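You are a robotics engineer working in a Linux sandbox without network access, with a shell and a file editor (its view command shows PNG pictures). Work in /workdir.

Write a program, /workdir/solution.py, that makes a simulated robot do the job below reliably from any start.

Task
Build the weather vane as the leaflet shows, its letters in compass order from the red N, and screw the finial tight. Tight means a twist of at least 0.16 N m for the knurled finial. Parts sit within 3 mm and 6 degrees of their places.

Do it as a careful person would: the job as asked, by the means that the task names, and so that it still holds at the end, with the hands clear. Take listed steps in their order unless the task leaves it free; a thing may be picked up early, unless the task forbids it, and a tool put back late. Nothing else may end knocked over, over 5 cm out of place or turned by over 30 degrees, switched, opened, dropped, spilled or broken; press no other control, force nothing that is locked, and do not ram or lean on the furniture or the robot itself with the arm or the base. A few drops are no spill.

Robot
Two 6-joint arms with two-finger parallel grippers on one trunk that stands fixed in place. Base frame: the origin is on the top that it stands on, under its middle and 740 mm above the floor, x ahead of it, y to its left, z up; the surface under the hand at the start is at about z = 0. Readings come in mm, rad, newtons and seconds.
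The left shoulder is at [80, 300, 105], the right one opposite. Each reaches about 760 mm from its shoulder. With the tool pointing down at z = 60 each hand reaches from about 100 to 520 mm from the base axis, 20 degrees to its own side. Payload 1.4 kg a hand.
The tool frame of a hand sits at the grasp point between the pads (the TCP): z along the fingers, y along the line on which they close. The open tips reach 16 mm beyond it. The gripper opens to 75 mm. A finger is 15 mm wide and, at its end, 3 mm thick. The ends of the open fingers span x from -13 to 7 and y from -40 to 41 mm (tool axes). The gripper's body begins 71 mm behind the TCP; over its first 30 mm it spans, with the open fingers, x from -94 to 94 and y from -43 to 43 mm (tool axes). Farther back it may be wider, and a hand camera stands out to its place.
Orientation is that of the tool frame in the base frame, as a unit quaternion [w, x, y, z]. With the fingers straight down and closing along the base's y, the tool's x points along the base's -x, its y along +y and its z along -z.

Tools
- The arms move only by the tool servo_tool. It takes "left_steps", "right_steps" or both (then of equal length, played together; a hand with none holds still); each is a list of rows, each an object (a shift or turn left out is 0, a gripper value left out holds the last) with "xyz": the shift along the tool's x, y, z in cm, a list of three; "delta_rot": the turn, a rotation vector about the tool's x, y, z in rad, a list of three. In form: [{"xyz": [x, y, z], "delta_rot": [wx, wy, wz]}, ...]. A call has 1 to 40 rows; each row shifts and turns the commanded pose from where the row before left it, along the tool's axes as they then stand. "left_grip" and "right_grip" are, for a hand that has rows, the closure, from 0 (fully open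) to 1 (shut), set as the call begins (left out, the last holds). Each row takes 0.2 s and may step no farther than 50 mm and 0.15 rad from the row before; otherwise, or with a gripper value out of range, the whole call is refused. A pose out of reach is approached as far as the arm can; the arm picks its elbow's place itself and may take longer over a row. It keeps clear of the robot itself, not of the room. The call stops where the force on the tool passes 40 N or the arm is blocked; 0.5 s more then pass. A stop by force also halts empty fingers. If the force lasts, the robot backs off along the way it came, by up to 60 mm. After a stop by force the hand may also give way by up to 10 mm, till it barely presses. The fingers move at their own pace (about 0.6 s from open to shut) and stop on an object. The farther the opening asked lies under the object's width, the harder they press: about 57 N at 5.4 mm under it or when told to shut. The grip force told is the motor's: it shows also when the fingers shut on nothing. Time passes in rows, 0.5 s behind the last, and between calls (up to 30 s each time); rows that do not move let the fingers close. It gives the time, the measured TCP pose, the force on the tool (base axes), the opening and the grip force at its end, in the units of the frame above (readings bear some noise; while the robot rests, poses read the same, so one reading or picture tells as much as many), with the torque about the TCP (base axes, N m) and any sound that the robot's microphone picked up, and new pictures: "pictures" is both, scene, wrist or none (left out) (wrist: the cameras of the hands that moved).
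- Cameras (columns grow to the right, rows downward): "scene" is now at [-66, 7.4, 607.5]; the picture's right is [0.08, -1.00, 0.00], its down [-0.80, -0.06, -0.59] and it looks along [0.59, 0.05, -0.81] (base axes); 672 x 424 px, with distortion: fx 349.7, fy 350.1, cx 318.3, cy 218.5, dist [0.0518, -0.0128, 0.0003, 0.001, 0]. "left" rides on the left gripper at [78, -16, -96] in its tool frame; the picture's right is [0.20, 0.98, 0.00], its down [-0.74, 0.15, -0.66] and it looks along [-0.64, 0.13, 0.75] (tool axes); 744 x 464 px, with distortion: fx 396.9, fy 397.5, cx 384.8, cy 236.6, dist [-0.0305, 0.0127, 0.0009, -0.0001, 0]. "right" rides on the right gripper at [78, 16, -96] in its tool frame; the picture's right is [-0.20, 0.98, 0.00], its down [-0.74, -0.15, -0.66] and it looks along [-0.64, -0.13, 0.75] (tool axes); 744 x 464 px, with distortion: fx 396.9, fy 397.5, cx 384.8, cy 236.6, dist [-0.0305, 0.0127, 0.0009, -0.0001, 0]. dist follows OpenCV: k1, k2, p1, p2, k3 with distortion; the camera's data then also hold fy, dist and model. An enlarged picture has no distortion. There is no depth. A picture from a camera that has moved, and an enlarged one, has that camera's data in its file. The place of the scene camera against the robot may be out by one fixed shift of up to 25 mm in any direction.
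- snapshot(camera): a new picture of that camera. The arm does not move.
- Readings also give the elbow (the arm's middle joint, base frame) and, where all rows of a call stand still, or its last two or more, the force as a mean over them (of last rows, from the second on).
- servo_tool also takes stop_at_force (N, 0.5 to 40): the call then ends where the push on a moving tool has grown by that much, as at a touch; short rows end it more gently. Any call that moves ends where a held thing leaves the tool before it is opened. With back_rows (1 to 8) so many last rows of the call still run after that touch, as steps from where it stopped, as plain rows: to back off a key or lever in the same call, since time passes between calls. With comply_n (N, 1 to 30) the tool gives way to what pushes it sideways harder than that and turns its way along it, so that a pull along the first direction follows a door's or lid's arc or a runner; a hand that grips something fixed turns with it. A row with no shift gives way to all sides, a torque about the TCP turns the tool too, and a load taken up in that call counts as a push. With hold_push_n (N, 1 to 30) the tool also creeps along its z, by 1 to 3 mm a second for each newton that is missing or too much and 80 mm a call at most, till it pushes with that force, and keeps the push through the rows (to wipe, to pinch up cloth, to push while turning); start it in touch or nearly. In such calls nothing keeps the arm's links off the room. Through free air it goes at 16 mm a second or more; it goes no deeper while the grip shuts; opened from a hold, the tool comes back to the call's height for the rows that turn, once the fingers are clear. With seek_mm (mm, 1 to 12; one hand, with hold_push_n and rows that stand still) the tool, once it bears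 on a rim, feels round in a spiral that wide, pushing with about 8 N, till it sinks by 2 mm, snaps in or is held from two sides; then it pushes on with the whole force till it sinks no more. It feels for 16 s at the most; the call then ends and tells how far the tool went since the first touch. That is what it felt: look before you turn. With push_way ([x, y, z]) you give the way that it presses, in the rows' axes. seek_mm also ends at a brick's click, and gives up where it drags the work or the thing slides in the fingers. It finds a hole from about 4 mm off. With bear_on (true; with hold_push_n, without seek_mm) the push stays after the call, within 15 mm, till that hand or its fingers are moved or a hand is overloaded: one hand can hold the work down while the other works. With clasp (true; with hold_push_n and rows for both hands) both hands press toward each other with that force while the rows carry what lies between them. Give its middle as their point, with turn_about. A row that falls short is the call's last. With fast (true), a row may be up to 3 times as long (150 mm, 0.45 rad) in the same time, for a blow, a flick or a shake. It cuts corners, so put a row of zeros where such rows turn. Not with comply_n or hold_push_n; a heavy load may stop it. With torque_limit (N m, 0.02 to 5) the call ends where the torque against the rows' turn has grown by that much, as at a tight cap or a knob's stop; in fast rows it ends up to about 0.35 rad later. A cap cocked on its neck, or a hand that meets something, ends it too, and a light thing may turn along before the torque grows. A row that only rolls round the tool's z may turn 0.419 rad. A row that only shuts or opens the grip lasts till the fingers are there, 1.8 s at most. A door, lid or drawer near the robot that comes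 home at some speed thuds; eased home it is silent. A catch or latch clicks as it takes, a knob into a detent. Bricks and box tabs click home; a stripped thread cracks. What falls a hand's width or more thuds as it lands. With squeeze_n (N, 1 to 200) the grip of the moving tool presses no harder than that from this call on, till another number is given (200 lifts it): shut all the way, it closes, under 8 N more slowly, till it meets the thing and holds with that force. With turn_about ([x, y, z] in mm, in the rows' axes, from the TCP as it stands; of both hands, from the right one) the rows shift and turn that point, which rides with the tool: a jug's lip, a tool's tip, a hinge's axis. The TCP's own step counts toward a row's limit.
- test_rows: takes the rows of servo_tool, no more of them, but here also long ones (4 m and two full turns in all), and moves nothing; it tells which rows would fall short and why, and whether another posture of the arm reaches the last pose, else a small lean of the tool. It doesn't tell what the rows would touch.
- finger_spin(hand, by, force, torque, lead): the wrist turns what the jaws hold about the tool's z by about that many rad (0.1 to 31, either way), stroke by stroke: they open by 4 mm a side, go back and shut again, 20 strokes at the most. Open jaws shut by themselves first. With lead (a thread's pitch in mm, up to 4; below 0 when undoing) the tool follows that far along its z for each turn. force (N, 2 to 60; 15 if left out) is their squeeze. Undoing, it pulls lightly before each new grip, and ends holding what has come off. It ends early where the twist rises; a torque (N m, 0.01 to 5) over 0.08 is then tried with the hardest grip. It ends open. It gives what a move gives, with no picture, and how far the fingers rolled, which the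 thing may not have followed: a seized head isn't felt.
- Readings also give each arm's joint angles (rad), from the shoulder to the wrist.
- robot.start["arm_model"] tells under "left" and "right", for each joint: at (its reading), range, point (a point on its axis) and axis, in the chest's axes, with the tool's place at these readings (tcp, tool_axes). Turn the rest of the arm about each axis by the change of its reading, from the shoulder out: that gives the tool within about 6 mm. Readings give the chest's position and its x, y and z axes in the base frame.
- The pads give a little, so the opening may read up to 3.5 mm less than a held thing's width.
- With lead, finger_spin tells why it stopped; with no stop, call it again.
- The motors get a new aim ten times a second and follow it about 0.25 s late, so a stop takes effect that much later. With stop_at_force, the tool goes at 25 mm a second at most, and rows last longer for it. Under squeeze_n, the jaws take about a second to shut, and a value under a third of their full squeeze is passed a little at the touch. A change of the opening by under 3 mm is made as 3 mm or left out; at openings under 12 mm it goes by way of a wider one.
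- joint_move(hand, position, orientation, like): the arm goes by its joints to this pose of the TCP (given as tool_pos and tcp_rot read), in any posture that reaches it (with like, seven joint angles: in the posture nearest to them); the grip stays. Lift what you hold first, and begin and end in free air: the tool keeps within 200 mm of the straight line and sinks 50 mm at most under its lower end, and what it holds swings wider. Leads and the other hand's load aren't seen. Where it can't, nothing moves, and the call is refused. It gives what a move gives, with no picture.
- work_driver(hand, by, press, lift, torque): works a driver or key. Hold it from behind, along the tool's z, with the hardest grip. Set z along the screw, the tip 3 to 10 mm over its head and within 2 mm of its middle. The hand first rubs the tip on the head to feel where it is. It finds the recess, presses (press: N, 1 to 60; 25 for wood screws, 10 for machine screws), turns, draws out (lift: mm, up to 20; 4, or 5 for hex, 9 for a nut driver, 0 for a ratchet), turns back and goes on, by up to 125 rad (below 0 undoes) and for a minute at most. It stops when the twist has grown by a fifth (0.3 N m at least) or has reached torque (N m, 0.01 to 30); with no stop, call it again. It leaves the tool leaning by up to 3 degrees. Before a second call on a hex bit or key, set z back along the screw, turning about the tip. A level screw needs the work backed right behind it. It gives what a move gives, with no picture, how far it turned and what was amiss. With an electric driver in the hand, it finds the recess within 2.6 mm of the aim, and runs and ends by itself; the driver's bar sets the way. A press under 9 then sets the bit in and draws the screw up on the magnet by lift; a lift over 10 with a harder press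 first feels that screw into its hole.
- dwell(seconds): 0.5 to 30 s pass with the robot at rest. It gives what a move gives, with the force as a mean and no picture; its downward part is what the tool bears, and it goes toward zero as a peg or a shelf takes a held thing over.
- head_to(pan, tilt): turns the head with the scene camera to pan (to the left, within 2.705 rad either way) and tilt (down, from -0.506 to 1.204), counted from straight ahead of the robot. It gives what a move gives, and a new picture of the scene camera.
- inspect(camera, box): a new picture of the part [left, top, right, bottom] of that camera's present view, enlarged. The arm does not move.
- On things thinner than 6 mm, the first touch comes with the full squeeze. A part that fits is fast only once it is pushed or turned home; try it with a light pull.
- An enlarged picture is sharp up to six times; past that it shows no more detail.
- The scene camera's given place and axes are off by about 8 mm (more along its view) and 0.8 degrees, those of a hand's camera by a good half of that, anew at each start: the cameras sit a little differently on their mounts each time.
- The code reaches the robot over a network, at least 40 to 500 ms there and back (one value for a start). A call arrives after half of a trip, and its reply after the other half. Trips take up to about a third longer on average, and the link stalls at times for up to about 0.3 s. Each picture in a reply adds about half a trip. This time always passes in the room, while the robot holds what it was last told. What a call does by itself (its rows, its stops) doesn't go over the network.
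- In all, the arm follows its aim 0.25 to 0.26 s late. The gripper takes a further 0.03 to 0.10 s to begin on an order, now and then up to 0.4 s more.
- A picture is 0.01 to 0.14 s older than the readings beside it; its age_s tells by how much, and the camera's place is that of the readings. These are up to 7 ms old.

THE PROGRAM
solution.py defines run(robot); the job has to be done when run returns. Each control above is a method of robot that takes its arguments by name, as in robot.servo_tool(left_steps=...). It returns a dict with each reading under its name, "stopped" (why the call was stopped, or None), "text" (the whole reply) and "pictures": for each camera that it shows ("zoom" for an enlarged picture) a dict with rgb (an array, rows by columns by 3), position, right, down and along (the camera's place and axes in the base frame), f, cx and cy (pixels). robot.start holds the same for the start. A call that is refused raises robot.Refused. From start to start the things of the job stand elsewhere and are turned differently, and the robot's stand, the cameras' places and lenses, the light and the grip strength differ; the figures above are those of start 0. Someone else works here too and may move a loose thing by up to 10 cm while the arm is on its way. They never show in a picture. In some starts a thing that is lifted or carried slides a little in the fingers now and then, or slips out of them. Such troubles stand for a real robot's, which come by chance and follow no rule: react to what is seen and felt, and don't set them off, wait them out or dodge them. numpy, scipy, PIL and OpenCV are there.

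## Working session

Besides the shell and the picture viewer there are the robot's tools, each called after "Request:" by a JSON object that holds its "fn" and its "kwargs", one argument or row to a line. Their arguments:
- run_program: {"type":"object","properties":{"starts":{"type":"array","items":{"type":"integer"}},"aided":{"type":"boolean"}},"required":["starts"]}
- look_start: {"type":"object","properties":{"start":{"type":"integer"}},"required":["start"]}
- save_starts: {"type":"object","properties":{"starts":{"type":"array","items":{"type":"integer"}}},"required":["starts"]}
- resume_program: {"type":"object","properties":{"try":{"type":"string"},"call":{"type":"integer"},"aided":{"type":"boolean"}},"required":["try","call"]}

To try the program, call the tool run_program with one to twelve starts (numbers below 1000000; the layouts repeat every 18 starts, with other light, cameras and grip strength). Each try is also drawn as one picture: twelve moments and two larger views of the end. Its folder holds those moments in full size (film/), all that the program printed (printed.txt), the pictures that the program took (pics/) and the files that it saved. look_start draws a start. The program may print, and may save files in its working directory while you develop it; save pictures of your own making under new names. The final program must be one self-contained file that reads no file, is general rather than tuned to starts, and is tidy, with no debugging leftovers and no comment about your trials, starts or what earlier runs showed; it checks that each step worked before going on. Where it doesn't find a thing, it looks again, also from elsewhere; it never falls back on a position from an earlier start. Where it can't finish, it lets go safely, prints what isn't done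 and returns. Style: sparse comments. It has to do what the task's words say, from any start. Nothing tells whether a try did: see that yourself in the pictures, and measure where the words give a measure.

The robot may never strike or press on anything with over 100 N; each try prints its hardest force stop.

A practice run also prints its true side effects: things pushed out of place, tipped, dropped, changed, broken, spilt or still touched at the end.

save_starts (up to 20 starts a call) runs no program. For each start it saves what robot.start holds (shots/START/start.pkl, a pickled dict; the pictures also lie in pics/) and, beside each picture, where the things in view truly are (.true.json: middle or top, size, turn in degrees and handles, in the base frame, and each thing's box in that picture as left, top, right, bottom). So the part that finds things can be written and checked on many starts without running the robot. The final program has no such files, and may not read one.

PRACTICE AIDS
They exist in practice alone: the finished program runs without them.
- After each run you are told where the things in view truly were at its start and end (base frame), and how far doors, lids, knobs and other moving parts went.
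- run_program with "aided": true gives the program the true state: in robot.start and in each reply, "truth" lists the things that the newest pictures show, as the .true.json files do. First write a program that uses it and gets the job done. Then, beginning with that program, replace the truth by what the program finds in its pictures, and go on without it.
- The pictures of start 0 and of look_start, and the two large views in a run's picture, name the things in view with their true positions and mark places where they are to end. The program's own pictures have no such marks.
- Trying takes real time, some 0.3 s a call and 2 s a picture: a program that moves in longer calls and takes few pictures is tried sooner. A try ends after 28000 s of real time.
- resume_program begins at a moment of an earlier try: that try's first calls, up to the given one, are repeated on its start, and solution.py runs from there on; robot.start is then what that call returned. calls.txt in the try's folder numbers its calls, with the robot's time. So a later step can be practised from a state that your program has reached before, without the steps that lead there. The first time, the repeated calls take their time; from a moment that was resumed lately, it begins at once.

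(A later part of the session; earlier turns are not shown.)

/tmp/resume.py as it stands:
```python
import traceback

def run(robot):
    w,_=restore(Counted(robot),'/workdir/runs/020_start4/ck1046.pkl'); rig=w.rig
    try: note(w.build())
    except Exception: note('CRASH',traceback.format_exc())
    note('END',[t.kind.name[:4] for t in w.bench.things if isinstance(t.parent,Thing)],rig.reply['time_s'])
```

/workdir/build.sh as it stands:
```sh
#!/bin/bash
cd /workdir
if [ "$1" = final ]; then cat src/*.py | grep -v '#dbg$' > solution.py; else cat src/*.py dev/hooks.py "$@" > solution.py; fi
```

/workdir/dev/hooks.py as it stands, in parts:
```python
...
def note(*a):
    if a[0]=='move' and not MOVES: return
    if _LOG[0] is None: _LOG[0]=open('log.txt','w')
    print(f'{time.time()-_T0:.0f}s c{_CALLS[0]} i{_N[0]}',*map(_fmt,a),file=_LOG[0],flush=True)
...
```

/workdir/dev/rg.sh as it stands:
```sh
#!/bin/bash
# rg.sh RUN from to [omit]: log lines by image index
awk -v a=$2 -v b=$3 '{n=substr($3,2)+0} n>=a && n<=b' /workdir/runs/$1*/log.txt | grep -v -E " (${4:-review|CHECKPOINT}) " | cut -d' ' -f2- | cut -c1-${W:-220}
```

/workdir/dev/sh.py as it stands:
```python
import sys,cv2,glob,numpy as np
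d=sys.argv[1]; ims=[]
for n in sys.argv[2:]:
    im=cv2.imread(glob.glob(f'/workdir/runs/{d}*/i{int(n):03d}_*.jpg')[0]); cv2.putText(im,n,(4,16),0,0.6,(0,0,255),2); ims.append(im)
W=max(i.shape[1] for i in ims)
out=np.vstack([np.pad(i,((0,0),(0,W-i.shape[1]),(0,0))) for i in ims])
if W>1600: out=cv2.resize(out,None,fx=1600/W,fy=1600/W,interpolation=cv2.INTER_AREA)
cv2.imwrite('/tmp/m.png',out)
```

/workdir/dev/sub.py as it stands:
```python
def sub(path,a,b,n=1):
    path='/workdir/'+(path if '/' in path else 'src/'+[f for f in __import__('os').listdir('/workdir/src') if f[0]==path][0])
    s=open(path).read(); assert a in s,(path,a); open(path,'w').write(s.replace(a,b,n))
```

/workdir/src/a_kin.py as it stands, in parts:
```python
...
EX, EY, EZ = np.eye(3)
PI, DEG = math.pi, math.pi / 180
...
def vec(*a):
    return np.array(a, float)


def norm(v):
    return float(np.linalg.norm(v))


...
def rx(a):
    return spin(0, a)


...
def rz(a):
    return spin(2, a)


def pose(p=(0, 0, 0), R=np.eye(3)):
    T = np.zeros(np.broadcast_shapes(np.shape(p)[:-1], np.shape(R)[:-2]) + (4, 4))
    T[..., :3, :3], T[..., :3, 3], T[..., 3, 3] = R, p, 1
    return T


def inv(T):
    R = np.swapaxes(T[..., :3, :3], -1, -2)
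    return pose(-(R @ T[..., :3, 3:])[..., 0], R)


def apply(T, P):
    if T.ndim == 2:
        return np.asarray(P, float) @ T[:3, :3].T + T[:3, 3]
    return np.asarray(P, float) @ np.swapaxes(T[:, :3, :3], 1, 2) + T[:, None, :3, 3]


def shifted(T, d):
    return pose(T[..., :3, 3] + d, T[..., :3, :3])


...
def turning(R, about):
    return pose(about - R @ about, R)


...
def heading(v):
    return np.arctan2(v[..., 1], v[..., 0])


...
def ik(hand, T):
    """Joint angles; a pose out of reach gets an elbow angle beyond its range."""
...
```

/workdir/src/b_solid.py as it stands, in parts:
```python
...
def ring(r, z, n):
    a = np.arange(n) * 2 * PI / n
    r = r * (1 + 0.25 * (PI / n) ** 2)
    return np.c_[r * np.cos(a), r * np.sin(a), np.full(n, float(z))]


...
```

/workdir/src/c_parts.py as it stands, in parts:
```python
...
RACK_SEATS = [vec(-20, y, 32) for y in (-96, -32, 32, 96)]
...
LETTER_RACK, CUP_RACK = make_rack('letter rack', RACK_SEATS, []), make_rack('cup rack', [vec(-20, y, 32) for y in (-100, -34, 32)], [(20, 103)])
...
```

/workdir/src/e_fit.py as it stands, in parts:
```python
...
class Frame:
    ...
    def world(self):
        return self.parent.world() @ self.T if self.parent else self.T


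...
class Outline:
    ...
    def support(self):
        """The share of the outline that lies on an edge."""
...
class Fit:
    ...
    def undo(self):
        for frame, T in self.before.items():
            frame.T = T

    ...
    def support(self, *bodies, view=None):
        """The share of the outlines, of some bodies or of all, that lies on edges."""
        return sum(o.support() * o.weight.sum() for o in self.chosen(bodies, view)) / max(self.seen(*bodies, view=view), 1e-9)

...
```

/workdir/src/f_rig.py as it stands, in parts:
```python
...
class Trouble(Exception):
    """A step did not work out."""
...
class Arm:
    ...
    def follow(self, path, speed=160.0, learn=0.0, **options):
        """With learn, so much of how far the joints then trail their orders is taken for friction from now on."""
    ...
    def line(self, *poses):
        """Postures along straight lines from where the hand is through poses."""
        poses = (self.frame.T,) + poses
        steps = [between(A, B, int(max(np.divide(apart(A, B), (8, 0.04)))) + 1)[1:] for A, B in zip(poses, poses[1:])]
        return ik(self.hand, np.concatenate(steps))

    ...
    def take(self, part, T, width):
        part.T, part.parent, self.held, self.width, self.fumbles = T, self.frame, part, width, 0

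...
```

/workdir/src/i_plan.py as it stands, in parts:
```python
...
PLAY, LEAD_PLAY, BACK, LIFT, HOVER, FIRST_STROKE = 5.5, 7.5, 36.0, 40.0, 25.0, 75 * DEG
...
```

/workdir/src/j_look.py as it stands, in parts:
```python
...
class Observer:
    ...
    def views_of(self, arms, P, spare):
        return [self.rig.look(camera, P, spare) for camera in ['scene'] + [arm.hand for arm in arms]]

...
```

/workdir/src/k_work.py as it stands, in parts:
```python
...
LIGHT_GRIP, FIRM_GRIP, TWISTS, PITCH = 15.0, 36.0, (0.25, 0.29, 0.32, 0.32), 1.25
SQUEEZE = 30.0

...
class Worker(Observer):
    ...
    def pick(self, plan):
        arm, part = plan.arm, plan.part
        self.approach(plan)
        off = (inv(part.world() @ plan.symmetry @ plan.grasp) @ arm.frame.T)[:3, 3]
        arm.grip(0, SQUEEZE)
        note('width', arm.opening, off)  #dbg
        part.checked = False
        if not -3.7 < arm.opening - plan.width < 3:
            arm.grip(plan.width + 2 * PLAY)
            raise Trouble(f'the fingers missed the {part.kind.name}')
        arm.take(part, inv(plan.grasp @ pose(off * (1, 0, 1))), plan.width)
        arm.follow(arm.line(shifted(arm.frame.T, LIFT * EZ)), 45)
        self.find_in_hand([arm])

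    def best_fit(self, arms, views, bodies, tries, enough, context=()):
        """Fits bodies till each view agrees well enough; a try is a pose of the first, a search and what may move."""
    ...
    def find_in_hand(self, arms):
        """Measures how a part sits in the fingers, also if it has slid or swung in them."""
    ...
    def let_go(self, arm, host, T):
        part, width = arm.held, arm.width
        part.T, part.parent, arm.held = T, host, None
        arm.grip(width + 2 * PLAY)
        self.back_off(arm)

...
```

View /tmp/m.png

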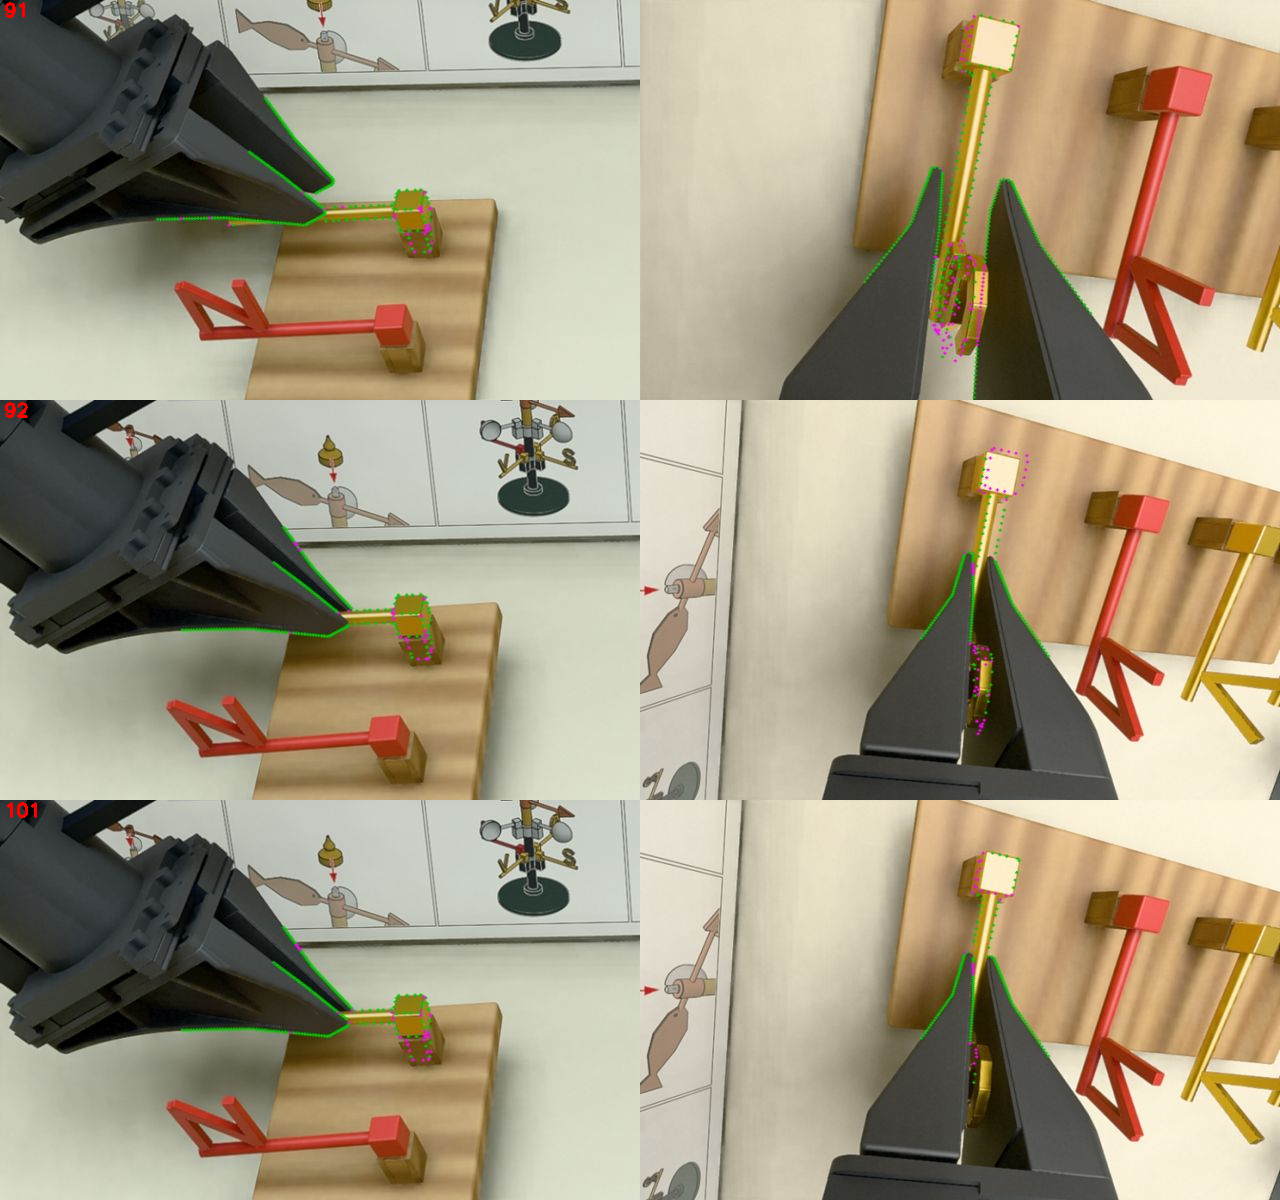

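```bash
cd /workdir && cat dev/res.sh && cat src/g_find.py
```

```text
#!/bin/bash
# res.sh RUN CALL [extra python]: builds a solution that resumes from a checkpoint
d=$(ls -d /workdir/runs/$1*)
cat > /tmp/resume.py <<EOT
import traceback
$3
def run(robot):
    w,_=restore(Counted(robot),'$d/ck$2.pkl'); rig=w.rig
    try: ${4:-w.build()}
    except Exception: note('CRASH',traceback.format_exc())
    note('END',[t.kind.name[:4] for t in w.bench.things if isinstance(t.parent,Thing)],rig.reply['time_s'])
EOT
cd /workdir; ./build.sh /tmp/resume.py; python -c "import solution" && basename $d


# ---------------------------------------------------------------- finding things

FLAT = (15, 15, 0.7, 0.4, 0.4, 15)
LOOSE = (15, 15, 5, 20, 20, 20)
WIDE_REACHES = (6, 4.5, 3, 2, 1.4, 1.0)


class Thing(Frame):
    def __init__(self, kind, T):
        super().__init__(T, solid=kind.solid)
        self.kind, self.quality, self.proud, self.clearings = kind, 0.0, 0.0, 0
        self.checked = self.disturbed = False

    def balls(self):
        return np.c_[apply(self.world(), self.kind.balls[:, :3]), self.kind.balls[:, 3]]

    def middle(self):
        return apply(self.world(), self.solid.centre)

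    def leans(self):
        up = self.world()[2, :3]
        if self.kind in ROUND:
            return min(abs(math.acos(up[2] * 0.99999) - math.acos(R[2, 2] * 0.99999)) for R in self.kind.rests) > 0.2
        return min(norm(up - R[2]) for R in self.kind.rests) > 0.3

    def attach(self, parent):
        self.T, self.parent = self.world() if parent is None else inv(parent.world()) @ self.world(), parent
        self.expect(self.T, None)


def resting(kind, R, place):
    """The pose with attitude R that touches the table and has its middle over a place."""
    P = kind.solid.points @ R.T
    return pose(np.r_[(place - R @ kind.solid.centre)[:2], -P[:, 2].min()], R)


def stitch(views, f=1000.0):
    """One view from several enlargements of the same camera."""
    low = np.min([-v.centre / v.f for v in views], 0) * f
    size = (np.max([(v.size - 1 - v.centre) / v.f for v in views], 0) * f - low).astype(int)
    rgb = np.zeros((size[1], size[0], 3), np.uint8)
    for v in views:
        k = f / v.f
        cv2.warpAffine(v.rgb, np.c_[k * np.eye(2), -k * v.centre - low], tuple(size), rgb, cv2.INTER_LINEAR, cv2.BORDER_TRANSPARENT)
    return View(rgb, f, -low, views[0].frame, views[0].blockers)


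class Sight:
    """A view of the table, with its pixels sorted by their colour against the table's."""

    def __init__(self, view, wall):
        self.view, self.plain, self.tried = view, {}, {}
        log = np.log(view.smooth + 8)
        small = cv2.resize(log, None, fx=1 / 8, fy=1 / 8, interpolation=cv2.INTER_AREA)
        y, x = np.indices(small.shape[:2]) * 8.0 + 3.5
        T = view.frame.world()
        rays = np.dstack([(np.dstack([x, y]) - view.centre) / view.f, np.ones_like(x)]) @ T[:3, :3].T
        P = T[:3, 3] - rays * T[2, 3] / np.minimum(rays[..., 2:], -0.01)
        x, y = P[..., 0], abs(P[..., 1])
        table = (x > 40) & (x < wall + 25) & (y < 590) & (np.hypot(x, y) > 88) & ((x > 102) | (y < 192))
        pixels = small[table] if table.any() else small.reshape(-1, 3)
        level = np.median(pixels[pixels.sum(1) >= np.percentile(pixels.sum(1), 40)], 0) + 0 * small
        for tolerance in (0.2, 0.12, 0.08, 0.06):
            d = small - level
            bare = ((abs(d.mean(2)) < tolerance) & (np.ptp(d, axis=2) < 0.6 * tolerance) & table).astype(np.float32)
            level = (cv2.GaussianBlur(bare[..., None] * small, (0, 0), 9) + 0.003 * level) / (cv2.GaussianBlur(bare, (0, 0), 9)[..., None] + 0.003)
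        sides = P[ndimage.binary_opening(bare > 0, iterations=2), 1]
        if len(sides):
            table &= (P[..., 1] > sides.min() - 10) & (P[..., 1] < sides.max() + 10)
        size = log.shape[1::-1]
        r, g, b = np.moveaxis(log - cv2.resize(level.astype(np.float32), size), 2, 0)
        light, red, yellow = (r + g) / 2, r - g, g - b
        warm = red - 0.15 * yellow
        self.table = cv2.resize(table.astype(np.uint8), size) & (view.rgb.max(2) > 0)
        for frame, _ in view.blockers:
            for C in [apply(inv(T) @ frame.world(), piece.points) for piece in frame.solid.pieces]:
                if C[:, 2].min() > 5:
                    cv2.fillConvexPoly(self.table, cv2.convexHull(view.pixels(C).astype(np.int32)), 0)
        self.colours = {'dark': (light < -0.85) & (abs(red) < 0.3) & (yellow < 0.9), 'green': (light < -0.5) & (red < -0.07),
                        'red': red > 0.8, 'copper': (warm > 0.32) & (red < 0.85), 'brass': (yellow > 0.55) & (warm < 0.11) & (red > 0.08) & (light > -1.3),
                        'wood': (yellow > 0.18) & (abs(warm - 0.2) < 0.09) & (light > -1.4),
                        'steel': (yellow + 0.3 * light < -0.065) & (light > -1.1) & (abs(red) < 0.13)}

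    def mask(self, balls, spare=1.5):
        out = np.zeros(self.table.shape, np.uint8)
        C = apply(inv(self.view.frame.world()), balls[:, :3])
        for u, z, r in zip(self.view.pixels(C), C[:, 2], balls[:, 3]):
            if z > 2 * r and abs(u).max() < 1e4:
                cv2.circle(out, (int(u[0]), int(u[1])), int((r + spare) / z * self.view.f) + 1, 1, -1)
        return out > 0

    def free(self, colour, known, hidden):
        """Where a colour shows that known things don't explain; from some sides copper looks like wood."""
        def masked(things, spare):
            return self.mask(np.vstack([hidden] + [t.balls() for t in things]), spare)

        paint = self.colours[colour] | (self.colours['wood'] & ~masked(known, 4) if colour == 'copper' else False)
        return paint & (self.table > 0) & ~masked([t for t in known if t.kind.colour != 'wood'], 1.5)

    def silhouettes(self, colour):
        """A view that shows only where a colour is."""
        if colour not in self.plain:
            mask = cv2.medianBlur(self.colours[colour].astype(np.uint8) * 200, 7)
            self.plain[colour] = View(np.dstack([mask] * 3), self.view.f, self.view.centre, self.view.frame, self.view.blockers, 0.0)
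        return self.plain[colour]

    def mm(self, u):
        return norm(self.view.on_level(u, 15) - self.view.frame.world()[:3, 3]) / self.view.f

    def seeds(self, free, blur, count):
        """The middles of the largest patches in a mask."""
        mm = 4 * self.mm(self.view.size / 2)
        small = cv2.resize(free.astype(np.float32), None, fx=0.25, fy=0.25, interpolation=cv2.INTER_AREA)
        density = cv2.GaussianBlur(small, (0, 0), blur / mm) - cv2.GaussianBlur(small, (0, 0), 3 * blur / mm)
        peaks = np.argwhere((density >= ndimage.maximum_filter(density, int(2.5 * blur / mm) | 1)) & (density > 0.05))
        return [p[::-1] * 4.0 + 1.5 for p in sorted(peaks, key=lambda p: -density[tuple(p)])[:count]]

    def fill(self, thing, others=()):
        """The share of a thing's visible body that has its colour."""
        P, eye = apply(thing.world(), core_of(thing.kind)), self.view.frame.world()[:3, 3]
        seen = self.view.inside(self.view.project(P))
        for other in list(others) + [f for f, _ in self.view.blockers]:
            O = inv(other.world())
            seen &= ~other.solid.hides(apply(O, eye), apply(O, P), grow=0.5)
        u = self.view.project(P[seen]).round().astype(int)
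        colours = [thing.kind.colour] + ['wood'] * (thing.kind is FISH)
        return float(np.any([self.colours[c][u[:, 1], u[:, 0]] for c in colours], 0).mean()) if len(u) else 0.0

    def guesses(self, kind, seed, free, attitudes):
        """The poses near a seed, one for each of the best attitudes, whose body lies on its colour and outline on edges."""
        view, mm, size = self.view, self.mm(seed), kind.solid.radius
        yaws = np.arange(0, 2 * PI, min(0.26, 8 / size))
        poses = []
        for R in attitudes:
            T = resting(kind, R, np.zeros(3))
            place = view.on_level(seed, apply(T, kind.solid.centre)[2]) * (1, 1, 0)
            upright = abs(R[2, 2]) > 0.999
            poses.append(pose(place, rz(yaws[yaws < (kind.period if upright else 2 * PI)])) @ T)
        poses = np.concatenate(poses)
        scale = max(1, round(max(1.3, size / 45) / mm))
        reach = int(min(0.75 * size, 60) / mm / scale) + 2
        paint = cv2.resize(free.astype(np.float32), None, fx=1 / scale, fy=1 / scale, interpolation=cv2.INTER_AREA)
        cells = ((view.project(apply(poses, core_of(kind))) + 0.5) / scale).astype(int)

        def painted(cells, d, paint):
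            x = np.clip(cells[..., :1] + d, 0, paint.shape[1] - 1)
            y = np.clip(cells[..., 1:] + d, 0, paint.shape[0] - 1)
            return paint[y[..., None], x[..., None, :]].mean(-3)

        d = np.arange(-reach, reach + 1)
        soft = cv2.GaussianBlur(paint, (0, 0), 1.2)
        rough = np.concatenate([painted(cells[k:k + 200], d[::3], soft).max((1, 2)) for k in range(0, len(cells), 200)])
        found = []
        for k in np.argsort(-rough)[:70]:
            thing = Thing(kind, poses[k])
            outline = Outline(view, thing, most=140)
            if len(outline.P) > 10:
                around = ((outline.u + outline.normal * (1.5 / mm + 1.5 * scale))[outline.rim] + 0.5) / scale
                score = (outline.scores(scale, reach) / outline.weight.sum() + 0.35 * painted(cells[k], d, paint)
                         - 0.35 * painted(around.astype(int), d, paint))
                y, x = np.unravel_index(score.argmax(), score.shape)
                middle = thing.middle()
                shift = view.on_level(view.project(middle) + vec(d[x], d[y]) * scale, middle[2]) - middle
                found.append((score.max(), shifted(poses[k], shift)))
        return [T for _, T in sorted(found, key=lambda f: -f[0])]

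    def judge(self, thing, others, sigma, reaches=WIDE_REACHES, search=0.0):
        """Fits a thing to the view and rates the result."""
        falls = thing.kind.leans and others is not None
        near = [o for o in others or [] if o is not thing]
        if falls:
            settle(thing, self.view.frame.world()[:3, 3], near)
        pivot = Frame(pose(thing.middle()), sigma=sigma)
        thing.attach(pivot)
        if thing.kind.colour in ('wood', 'green'):
            Fit([self.silhouettes(thing.kind.colour)], [thing], reaches=reaches[:-1], most=160, others=near)
            reaches = reaches[-2:]
        fit = Fit([self.view], [thing], search, reaches, 160, others=near)
        thing.attach(None)
        if falls:
            settle(thing, self.view.frame.world()[:3, 3], near)
            fit = Fit([self.view], [thing], reaches=reaches[-2:], most=160, others=near, loose={thing: (3, 3, 0.2, 0.5, 0.5, 2)})
        thing.quality = self.quality(fit.outlines[0], near)
        return thing

    def quality(self, outline, others):
        framed = self.view.inside(self.view.project(apply(outline.body.world(), core_of(outline.body.kind)))).mean()
        shown = framed * outline.weight.sum() / max(outline.whole, 1.0)
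        return outline.support() * min(1.0, 0.6 + 0.65 * self.fill(outline.body, others)) * min(1.0, 0.4 + 1.5 * shown)

    def rate(self, thing, free, others):
        """A thing's quality, less for colour that it leaves unexplained and for leaning on nothing."""
        u, mm = self.view.project(thing.middle()), self.mm(self.view.project(thing.middle()))
        r = (thing.solid.radius + 40) / mm
        low, high = np.clip(u - r, 0, self.view.size - 2).astype(int), np.clip(u + r, 2, self.view.size).astype(int)
        paint = free[low[1]:high[1], low[0]:high[0]]
        shape = np.ones(paint.shape, np.uint8)
        for piece in thing.solid.pieces:
            cv2.fillConvexPoly(shape, cv2.convexHull((self.view.project(apply(thing.world(), piece.points)) - low).round().astype(np.int32)), 0)
        away = np.minimum(cv2.distanceTransform(shape, cv2.DIST_L2, 3), 1e3) * mm
        spill = 6 if thing.kind.colour == 'steel' else 3
        rating = thing.quality * (0.55 + 0.45 * paint[away < spill].sum() / (paint[away < 26].sum() + 1))
        if thing.leans():
            balls = thing.balls()
            gap = min([ball_gaps(balls[None, :, :3], balls[:, 3], o.balls()).min() for o in others] + [FAR])
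            rating -= 0.02 if gap < 8 else 0.15
        return rating if paint[away < 2].sum() > 0.2 * (away < 0.5).sum() else 0.0

    def best(self, kind, seed, free, others, leaning):
        """Ratings and poses for a thing of a kind near a seed, the likeliest first."""
        attitudes, sigma = (kind.leans, LOOSE) if leaning else (kind.rests, FLAT if kind not in (FISH, CUP) else (15, 15, 1.5, 3, 3, 15))
        things = [self.judge(Thing(kind, T), others, sigma) for T in self.guesses(kind, seed, free, attitudes)[:12 if leaning else 6]]
        found = sorted([(self.rate(t, free, others), t) for t in things], key=lambda f: -f[0])
        rng = np.random.default_rng(0)
        for k in range(16 if leaning and found and found[0][0] > 0.3 else 0):
            start = found[k % 2 % len(found)][1]
            thing = self.judge(Thing(kind, turning(rot(rng.normal(0, 0.2, 3)), start.middle()) @ start.T), others, sigma)
            found = sorted(found + [(self.rate(thing, free, others), thing)], key=lambda f: -f[0])
        return found

    def hunt(self, kinds, known, hidden, leaning, least, ghosts=()):
        """Looks for things of one colour among the patches that no known thing explains; ghosts are finds that proved false."""
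        kinds, found = list(kinds), []
        while kinds:
            free = self.free(kinds[0].colour, known + found, hidden)
            options = []
            for seed in self.seeds(free, 8.0, 2 * len(kinds) + 3):
                near = [t for t in known + found if norm(self.view.project(t.middle()) - seed) * self.mm(seed) < t.solid.radius + 140]
                for key in [(kind, way, *(seed // 8), len(near)) for kind in dict.fromkeys(kinds) for way in {False, leaning}]:
                    if key not in self.tried:
                        self.tried[key] = self.best(key[0], seed, free, near, key[1])[:1]
                    options += [(self.rate(thing, free, near), thing) for _, thing in self.tried[key]
                                if not any(g.kind is thing.kind and norm(g.middle() - thing.middle()) < 25 for g in ghosts)]
            rating, thing = max(options, key=lambda o: o[0], default=(0, None))
            if rating < least:
                break
            thing.quality = rating
            found.append(thing)
            kinds.remove(thing.kind)
        return found


def settle(thing, eye, others):
    """Slides a thing along the line of sight till it lies on the table or on other things."""
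    away = unit(thing.middle() - eye)
    P = apply(thing.T, thing.solid.P[::5])
    slide = -P[:, 2].min() / away[2]
    near = [(inv(o.world()), piece) for o in others if o.kind.colour in ('wood', 'green') for piece in o.solid.pieces
            if norm(apply(o.world(), piece.centre) - thing.middle()) < piece.radius + thing.solid.radius]
    for back in np.arange(0, 50, 2.0):
        if all(piece.depth(apply(T, P + (slide - back) * away)).min() > -1.0 for T, piece in near):
            thing.T = shifted(thing.T, (slide - back) * away)
            return


def core_of(kind):
    """Some points spread through the body of a kind."""
    balls = kind.balls[kind.balls[:, 2] < 60]
    return balls[np.linspace(0, len(balls) - 1, min(len(balls), 40)).astype(int), :3]


def find_wall(view):
    """How far ahead the table ends."""
    x, y = grid(np.arange(560, 1000, 4.0), np.linspace(-420, -60, 13))
    u = np.clip(view.project(np.c_[x, y, 0 * x]), 0, view.size - 1).astype(int)
    level = np.median(view.smooth[u[:, 1], u[:, 0], 2].reshape(-1, 13), 1)
    return float(x[::13][np.argmax(level[:-3] - level[3:]) + 1])


def find_leaflet(view, wall):
    found = []
    for x, y, yaw in zip(*grid(wall - vec(200, 260), np.arange(-450, 560, 80), np.arange(-15, 16, 3) * DEG)):
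        thing = Thing(LEAFLET, pose((x, y, 0), rz(yaw)))
        outline = Outline(view, thing, most=150, self_hiding=False)
        if len(outline.P) > 10:
            score = outline.scores(2, 12)
            j, i = np.unravel_index(score.argmax(), score.shape)
            middle = thing.middle()
            thing.T = shifted(thing.T, view.on_level(view.project(middle) + vec(i - 12, j - 12) * 2, middle[2]) - middle)
            found.append((score.max(), thing))
    best = [t for _, t in sorted(found, key=lambda f: -f[0])[:8]]
    for thing in best:
        thing.expect(thing.T, (30, 30, 2, 0.3, 2, 8))
        thing.quality = Fit([view], [thing], reaches=(14, 10, 7, 5, 3), most=200).support()
        thing.expect(thing.T, None)
    return max(best, key=lambda t: t.quality)


def letters_in(sight, T, kinds):
    """The letters that stand in the sockets of a rack at pose T."""
    options = [(sight.judge(Thing(kind, T @ pose(seat, ry(0.04))), None, (4, 4, 1, 2, 2, 3), WIDE_REACHES[2:], 7), k)
               for kind in kinds for k, seat in enumerate(RACK_SEATS)]
    found = {}
    for thing, k in sorted(options, key=lambda o: -o[0].quality):
        if thing.quality > 0.42 and k not in found and all(t.kind is not thing.kind for t in found.values()):
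            found[k] = thing
    return list(found.values())


def find_racks(sight, known, hidden, kinds):
    """Both racks, and the letters in the one that holds them."""
    cell = 4.0
    x, y = np.mgrid[0:800:cell, -600:600:cell]
    u = sight.view.project(np.dstack([x, y, 0 * x + 8])).astype(np.float32)
    wood = cv2.remap((sight.colours['wood'] * sight.table * ~sight.mask(hidden)).astype(np.float32), u[..., 0], u[..., 1], cv2.INTER_LINEAR)
    yaws, spots = np.arange(0, 180, 2) * DEG, np.dstack([*np.mgrid[-36:37, -36:37] * cell, np.zeros((73, 73))])
    boards = [np.clip((vec(54, 129, 9) - abs(spots @ rz(yaw))).min(2) / cell, 0, 1) for yaw in yaws]
    cover = np.array([cv2.filter2D(wood, -1, board / board.sum(), borderType=cv2.BORDER_CONSTANT) for board in boards])
    found = []
    for _ in range(2):
        k, i, j = np.unravel_index(cover.argmax(), cover.shape)
        if cover[k, i, j] > 0.5:
            racks = [sight.judge(Thing(CUP_RACK, pose((x[i, j], y[i, j], 0), rz(yaws[k] + turn))), known, FLAT) for turn in (0, PI)]
            letters, rack = max(((letters_in(sight, r.T, kinds), r) for r in racks), key=lambda o: sum(t.quality for t in o[0]) + o[1].quality)
            found += [sight.judge(Thing(LETTER_RACK, rack.T), letters, FLAT) if letters else rack] + letters
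        cover[:, np.hypot(x - x[i, j], y - y[i, j]) < 100] = 0
    return found


def calibrate_scene(view, things, search):
    """Corrects the scene camera by the arms' base plates and by things that stand flat on the table."""
    plates = [Frame(pose(BASE[hand]), sigma=(30, 30, 0.1, 0.1, 0.1, 2), solid=BASE_PLATE) for hand in SIDE]
    for plate_frame in plates:
        Fit([view], [plate_frame], search, (3, 2, 1.5))
    for thing in things:
        thing.expect(pose(thing.T[:3, 3] * (1, 1, 0), rz(heading(thing.T[:3, 0]))), (40, 40, 0.3, 0.1, 0.1, 10))
    view.frame.expect(pose(), (15, 15, 15, 1, 1, 1))
    for slack in (8, 2, 0.5):
        for plate_frame in plates:
            plate_frame.expect(plate_frame.mean, (slack, slack, 0.1, 0.1, 0.1, slack / 4))
        Fit([view], plates + things, reaches=(slack / 3 + 2, 1.5), most=200)
    for frame in things + [view.frame]:
        frame.expect(frame.T, None)
```

```bash
cd /workdir && cat > /tmp/e.py <<'EOT'
exec(open('/workdir/dev/sub.py').read())
sub('k', """        arm.take(part, inv(plan.grasp @ pose(off * (1, 0, 1))), plan.width)
        arm.follow(arm.line(shifted(arm.frame.T, LIFT * EZ)), 45)
        self.find_in_hand([arm])
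""", """        lifted = shifted(arm.frame.T, LIFT * EZ)
        sockets = [(t, seat) for t in self.bench.things for seat in RACK_SEATS
                   if t.kind is LETTER_RACK and norm(apply(t.T, seat) - part.T[:3, 3]) < 12]
        arm.take(part, inv(plan.grasp @ pose(off * (1, 0, 1))), plan.width)
        if sockets:
            self.draw(arm, *sockets[0])
        arm.follow(arm.line(lifted), 45)
        self.find_in_hand([arm])

    def draw(self, arm, rack, seat):
        \"\"\"Rocks a peg out of its socket; where it binds, the light rack comes along and is set down again.\"\"\"
        part, flat, t = arm.held, rack.T, np.linspace(0, 1, 61)[:, None]
        home, tool = part.world(), arm.frame.T
        level = pose(home[:3, 3], rz(heading(home[:3, 0])))
        far_end = vec(0, -math.copysign(125, seat[1]), 0)
        hanging = flat @ turning(rx(math.asin(DRAW / (seat - far_end)[1])), far_end)
        for rocking in (3, 4.5, 6):
            swings = Rot.from_rotvec(rocking * DEG * np.sin(2 * PI * t * (5, 3, 2)) * (1, 1, 0.5)).as_matrix()
            arm.follow(ik(arm.hand, level @ pose(DRAW * t * EZ + vec(0, 0, -9) - swings @ vec(0, 0, -9), swings) @ inv(part.T)), 70)
            views = self.views_of([arm], apply(flat, seat + np.vstack([ring(60, z, 8) for z in (-32, 30)])), 5)
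            fit = self.best_fit([arm], views, [rack], [(T, 9.0, {rack: (4, 4, 3, 2, 2, 3)}) for T in (flat, hanging)], 1.0)
            risen = apply(rack.T, seat)[2] - seat[2]
            note('drawn', rocking, risen, fit.support(rack), (rack.T - flat)[:3, 3])  #dbg
            fit.undo()
            if risen < 8:
                return
            arm.follow(arm.line(tool), 40)
        self.let_go(arm, None, home)
        raise Trouble(f'the {part.kind.name} sticks in its rack')
""")
sub('k', "SQUEEZE = 30.0", "SQUEEZE, DRAW = 30.0, 28.0")
EOT
python /tmp/e.py && grep -n CHECKPOINT runs/029_start42/log.txt | tail -12 | head -4; grep CHECKPOINT runs/029_start39/log.txt | tail -10 | head -3;  grep CHECKPOINT runs/029_start37/log.txt | tail -10 | head -3; dev/res.sh 029_start42 228 "" "w.advance(); w.advance(); w.advance()"
```

```text
98:260s c148 i44 CHECKPOINT 148
101:267s c150 i46 CHECKPOINT 150
140:340s c204 i69 CHECKPOINT 204
154:380s c228 i78 CHECKPOINT 228
657s c435 i150 CHECKPOINT 435
703s c452 i157 CHECKPOINT 452
808s c497 i190 CHECKPOINT 497
950s c537 i223 CHECKPOINT 537
990s c554 i232 CHECKPOINT 554
1060s c598 i271 CHECKPOINT 598
029_start42
```

Request:
{"fn": "resume_program", "kwargs": {
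  "try": "029_start42",
  "call": 228
}}

```text
start 42: the program ran to its end; ended at 619 s after 148 calls; force stops 0; side effects: none; picture: runs/030_start42/film.png
truly, at the start (base frame, mm): weather vane foot middle [235.0, -16.0, 126.0], turned 109.0 degrees; long sleeve middle [545.0, -100.0, 25.0], turned -105.0 degrees; four-way hub middle [370.0, 26.0, 11.0], turned 82.0 degrees; north letter middle [326.0, 203.0, 44.0], turned 91.0 degrees; east letter middle [198.0, 202.0, 44.0], turned 91.0 degrees; south letter middle [390.0, 204.0, 44.0], turned 91.0 degrees; west letter middle [262.0, 202.0, 44.0], turned 91.0 degrees; long sleeve middle [451.0, -122.0, 25.0], turned 122.0 degrees; three-way hub middle [388.0, -74.0, 11.0], turned -96.0 degrees; wind cup middle [350.0, -207.0, 9.0], turned 123.0 degrees; wind cup middle [176.0, -300.0, 9.0], turned -65.0 degrees; wind cup middle [459.0, -423.0, 21.0], turned -134.0 degrees; brass sleeve middle [414.0, -170.0, 20.0], turned 43.0 degrees; copper fish pointer middle [569.0, -373.0, 16.0], turned -91.0 degrees; knurled finial middle [271.0, -296.0, 14.0], turned 115.0 degrees; wind cup rack middle [426.0, -409.0, 22.0], turned -96.0 degrees
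truly, at the end (base frame, mm): weather vane foot middle [235.0, -16.0, 126.0], turned 109.0 degrees; long sleeve middle [545.0, -100.0, 25.0], turned -105.0 degrees; four-way hub middle [235.0, -16.0, 91.0], turned 131.0 degrees; north letter middle [327.0, 204.0, 44.0], turned 91.0 degrees; east letter middle [188.0, -55.0, 112.0], turned -139.0 degrees; south letter middle [192.0, 28.0, 114.0], turned 135.0 degrees; west letter middle [263.0, 203.0, 44.0], turned 91.0 degrees; long sleeve middle [234.0, -16.0, 55.0], turned -134.0 degrees; three-way hub middle [452.0, -52.0, 11.0], turned -23.0 degrees; wind cup middle [350.0, -207.0, 9.0], turned 123.0 degrees; wind cup middle [176.0, -300.0, 9.0], turned -65.0 degrees; wind cup middle [459.0, -423.0, 21.0], turned -134.0 degrees; brass sleeve middle [414.0, -170.0, 20.0], turned 43.0 degrees; copper fish pointer middle [569.0, -373.0, 16.0], turned -91.0 degrees; knurled finial middle [271.0, -296.0, 14.0], turned 115.0 degrees; letter rack middle [295.0, 184.0, 16.0], turned 91.0 degrees
```

```bash
cd /workdir; grep -E " (PLAN|TROUBLE|STOP|END|drawn|seated|width|DELIVER|CRASH) " runs/030_start42/log.txt | cut -c1-200; grep -B3 -A3 drawn runs/030_start42/log.txt | cut -c1-220; W=200 dev/rg.sh 029_start45 250 330 | grep -v "measure" | head -60
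```

```text
4s c228 i0 PLAN south letter left peg 1.42 6 0 0
28s c246 i7 width 4.8 [0.87 -0.06 -1.91]
37s c250 i9 drawn 3 -2.33 0.92 [2.32 0.91 -2.42]
40s c253 i10 DELIVER peg 0.6 0
71s c280 i17 seated south letter 0.77 [0.1 -0.37 -0.41] [-0.16 0.4 0.02]
73s c280 i17 PLAN east letter left peg 6.33 6 0 0
95s c295 i23 width 5.1 [-0.21 -0.1 -0.41]
106s c299 i25 drawn 3 -2.26 0.91 [1.15 0.82 -1.95]
112s c304 i26 DELIVER peg 5.04 0
183s c357 i67 seated east letter 0.7 [0.37 0.04 0.33] [-0.39 0.47 -0.12]
185s c357 i67 PLAN west letter left peg 5.74 6 0 105
218s c376 i75 END (east sout long four) 616.3
28s c246 i7 width 4.8 [0.87 -0.06 -1.91]
37s c250 i7 measure ((letter (0.89/472 0.95/403))) ([-0.99 -1.94 0.09 0.96] [2.32 0.91 -2.42 0.31])
37s c250 i8 measure ((letter (0.42/437 0.36/442))) ([-2.99 -3.28 0.88 1.77] [1.12 -1.3 -8.94 1.8])
37s c250 i9 drawn 3 -2.33 0.92 [2.32 0.91 -2.42]
40s c253 i9 measure ((south  (0.84/151 0.67/134))) ([-0.31 -1.94 -1.25 0.29] [0.61 -0.04 -0.38 1.19])
40s c253 i10 DELIVER peg 0.6 0
40s c253 i10 post right 37 0.52
--
95s c295 i23 width 5.1 [-0.21 -0.1 -0.41]
105s c299 i23 measure ((letter (0.90/495 0.91/361))) ([-1.82 0.1 -0.94 0.84] [1.15 0.82 -1.95 0.21])
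106s c299 i24 measure ((letter (0.44/509 0.18/420))) ([-7.7 -0.31 -2.06 1.38] [-6.7 -3.22 -3.11 2.25])
106s c299 i25 drawn 3 -2.26 0.91 [1.15 0.82 -1.95]
109s c302 i25 measure ((east l (0.85/154 0.69/219))) ([-2.02 -0.23 -1.43 0.96] [-1.05 -0.2 -0.81 0.82])
112s c304 i26 turn four-way hub -1.24 418.7 -11.2
112s c304 i26 DELIVER peg 5.04 0
c589 i254 pick miss [-0.4 -0.7 1.07]
c591 i254 width 14.2 [-1.76 -0.91 -0.68]
c594 i255 DELIVER slide 2.36 0
c594 i255 post right 6 2.65
c596 i255 locate left 0.59 8 6 [2.23 0.74]
c600 i258 off [2.79 0.76 12.2] [0.45 -1.09 -0.04] [0.13 0.09 0.14]
c604 i259 off [-0.03 1.24 3.61] [0.15 -0.11 -0.27] [0.11 0.09 0.14]
c608 i260 off [0.53 0.41 4.96] [-0.22 0.13 -0.13] [0.11 0.09 0.13]
c612 i261 off [-0.39 0.29 -6.51] [-0.26 0.08 -0.07] [0.12 0.09 0.23]
c616 i264 off [-6.43 0.75 -7.18] [-1.62 9.17 -0.76] [0.18 0.11 0.36]
c617 i264 STOP None [-1.11 -0.69 2.26 0.76 0.16 0.17] [-1.1 -0.76 2.17 0.53 0.2 0.15] (0.04 0.2 0.04)
c618 i264 TROUBLE the left arm did not get where it was sent: None
c634 i264 turn four-way hub -3.53 457.1 -237
c634 i265 DELIVER slide 4.58 0
c634 i265 post right 15 3.01
c636 i265 locate right 0.68 2 1 [4.72 2.06]
c640 i267 locate left 0.67 8 6 [3.24 0.35]
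c647 i282 off [6.04 1.23 6.88] [-0.06 -24.8 0.02] [0.12 0.08 0.14]
c651 i285 off [3.09 4.25 0.51] [0.63 1.09 -1.65] [0.15 0.1 0.16]
c655 i288 off [-0.35 -0.06 5.61] [-0.36 -0.17 0.02] [0.15 0.1 0.17]
c659 i291 off [-1.97 0.72 0.34] [0.04 1.35 0.03] [0.15 0.1 0.18]
c663 i294 off [-3.64 3.27 6.19] [2.47 3.51 -0.74] [0.17 0.12 0.21]
c667 i303 off [-0.81 4.28 12.6] [1.35 1.18 -2.36] [0.15 0.13 0.2]
c671 i306 off [-0.47 -1.11 7.51] [0.94 0.1 0.27] [0.15 0.12 0.21]
c675 i309 off [-1.36 -2.79 4.28] [-1.36 0.75 2.03] [0.19 0.12 0.21]
c679 i312 off [0.08 1.85 4.52] [-0.36 -0.12 -0.55] [0.18 0.12 0.3]
c683 i315 off [0.45 0.98 4.59] [0.15 0.16 -0.49] [0.18 0.12 0.27]
c687 i318 off [-3.35 0.71 6.41] [1.18 2.27 -0.57] [0.16 0.12 0.23]
c691 i327 off [0.19 -0.18 6.9] [0.26 -1.16 -0.38] [0.15 0.11 0.19]
c695 i330 off [-0.07 -0.07 6.83] [0.02 0.28 -0.13] [0.15 0.12 0.21]
```

```bash
cd /workdir && python dev/sh.py 029_start45 260 263 281 && W=330 dev/rg.sh 029_start45 260 264; W=200 dev/rg.sh 029_start45 331 368 | grep -v "measure" 
```

```text
c608 i260 off [0.53 0.41 4.96] [-0.22 0.13 -0.13] [0.11 0.09 0.13]
c612 i260 measure ((three- (0.91/324 0.86/207 0.84/236)) (foot (0.97/87 0.94/93 0.79/108)) (long s (0.82/64 0.00/0 0.00/0))) ([0.05 -0.28 0.44 0.14] [-0.42 -0.56 -0.04 0.17] [-0.19 -0.07 -0 0] [0.19 -0.09 -0.17 0.19])
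c612 i261 off [-0.39 0.29 -6.51] [-0.26 0.08 -0.07] [0.12 0.09 0.23]
c616 i261 measure ((three- (0.94/344 0.81/213 0.81/250)) (foot (0.41/81 0.54/79 0.45/106)) (long s (0.07/44 0.00/0 0.00/0))) ([0.98 1.55 1.52 1.04] [0.74 0.03 -1.16 0.12] [-0.59 -0.53 -0 0] [0.5 -0.14 0.13 1.85])
c616 i262 measure ((three- (0.94/347 0.78/213 0.76/252)) (foot (0.74/76 0.55/83 0.38/112)) (long s (0.62/56 0.00/0 0.00/0))) ([0.34 1.48 2.52 1.19] [3.04 -6.73 -4.12 2.55] [1.86 -8.34 0 0] [0.42 -0.16 0.19 1.84])
c616 i263 measure ((three- (0.94/347 0.79/213 0.70/252)) (foot (0.74/76 0.54/83 0.40/112)) (long s (0.60/56 0.00/0 0.00/0))) ([0.43 1.48 2.38 1.17] [5.07 -2.41 -3.44 2.54] [1.86 -8.33 0 0] [0.43 -0.15 0.18 1.81])
c616 i264 off [-6.43 0.75 -7.18] [-1.62 9.17 -0.76] [0.18 0.11 0.36]
c617 i264 STOP None [-1.11 -0.69 2.26 0.76 0.16 0.17] [-1.1 -0.76 2.17 0.53 0.2 0.15] (0.04 0.2 0.04)
c618 i264 TROUBLE the left arm did not get where it was sent: None
c634 i264 turn four-way hub -3.53 457.1 -237
c699 i333 off [-3.43 0.01 6.33] [0.49 2.93 0.45] [0.15 0.11 0.2]
c703 i342 off [1.53 0.74 7.88] [-0.12 -1.65 0.55] [0.15 0.12 0.21]
c707 i345 off [-0.7 0.73 7.91] [0.07 2.22 -0.82] [0.15 0.12 0.19]
c711 i348 off [-1.94 -0.29 2.08] [-0.75 0.18 0.92] [0.21 0.13 0.16]
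c715 i351 off [0.99 -0.36 1.92] [-0.54 -0.12 -0.42] [0.16 0.12 0.15]
c719 i354 off [2.04 2.13 6.94] [-0.98 -0.11 0.17] [0.2 0.12 0.23]
c723 i357 off [-1.08 -1.39 8.78] [1.92 2 -2.67] [0.18 0.13 0.21]
c727 i360 off [-2.14 3.5 8.6] [1.87 1.77 -2.47] [0.17 0.13 0.22]
c731 i363 off [-0.43 2.99 9.92] [-0.9 1.78 -1.05] [0.17 0.12 0.22]
c735 i366 off [-3.39 1.62 6.84] [0.74 3.9 0.78] [0.16 0.13 0.21]
c735 i366 TROUBLE the three-way hub does not go in
c751 i366 turn four-way hub -1.24 611.9 -239.4
c751 i367 TROUBLE there is no place for the three-way hub
c764 i367 turn four-way hub 1.05 540.1 -234.9
c764 i368 TROUBLE there is no place for the three-way hub
c777 i368 turn four-way hub -1.24 590 -238.8
```

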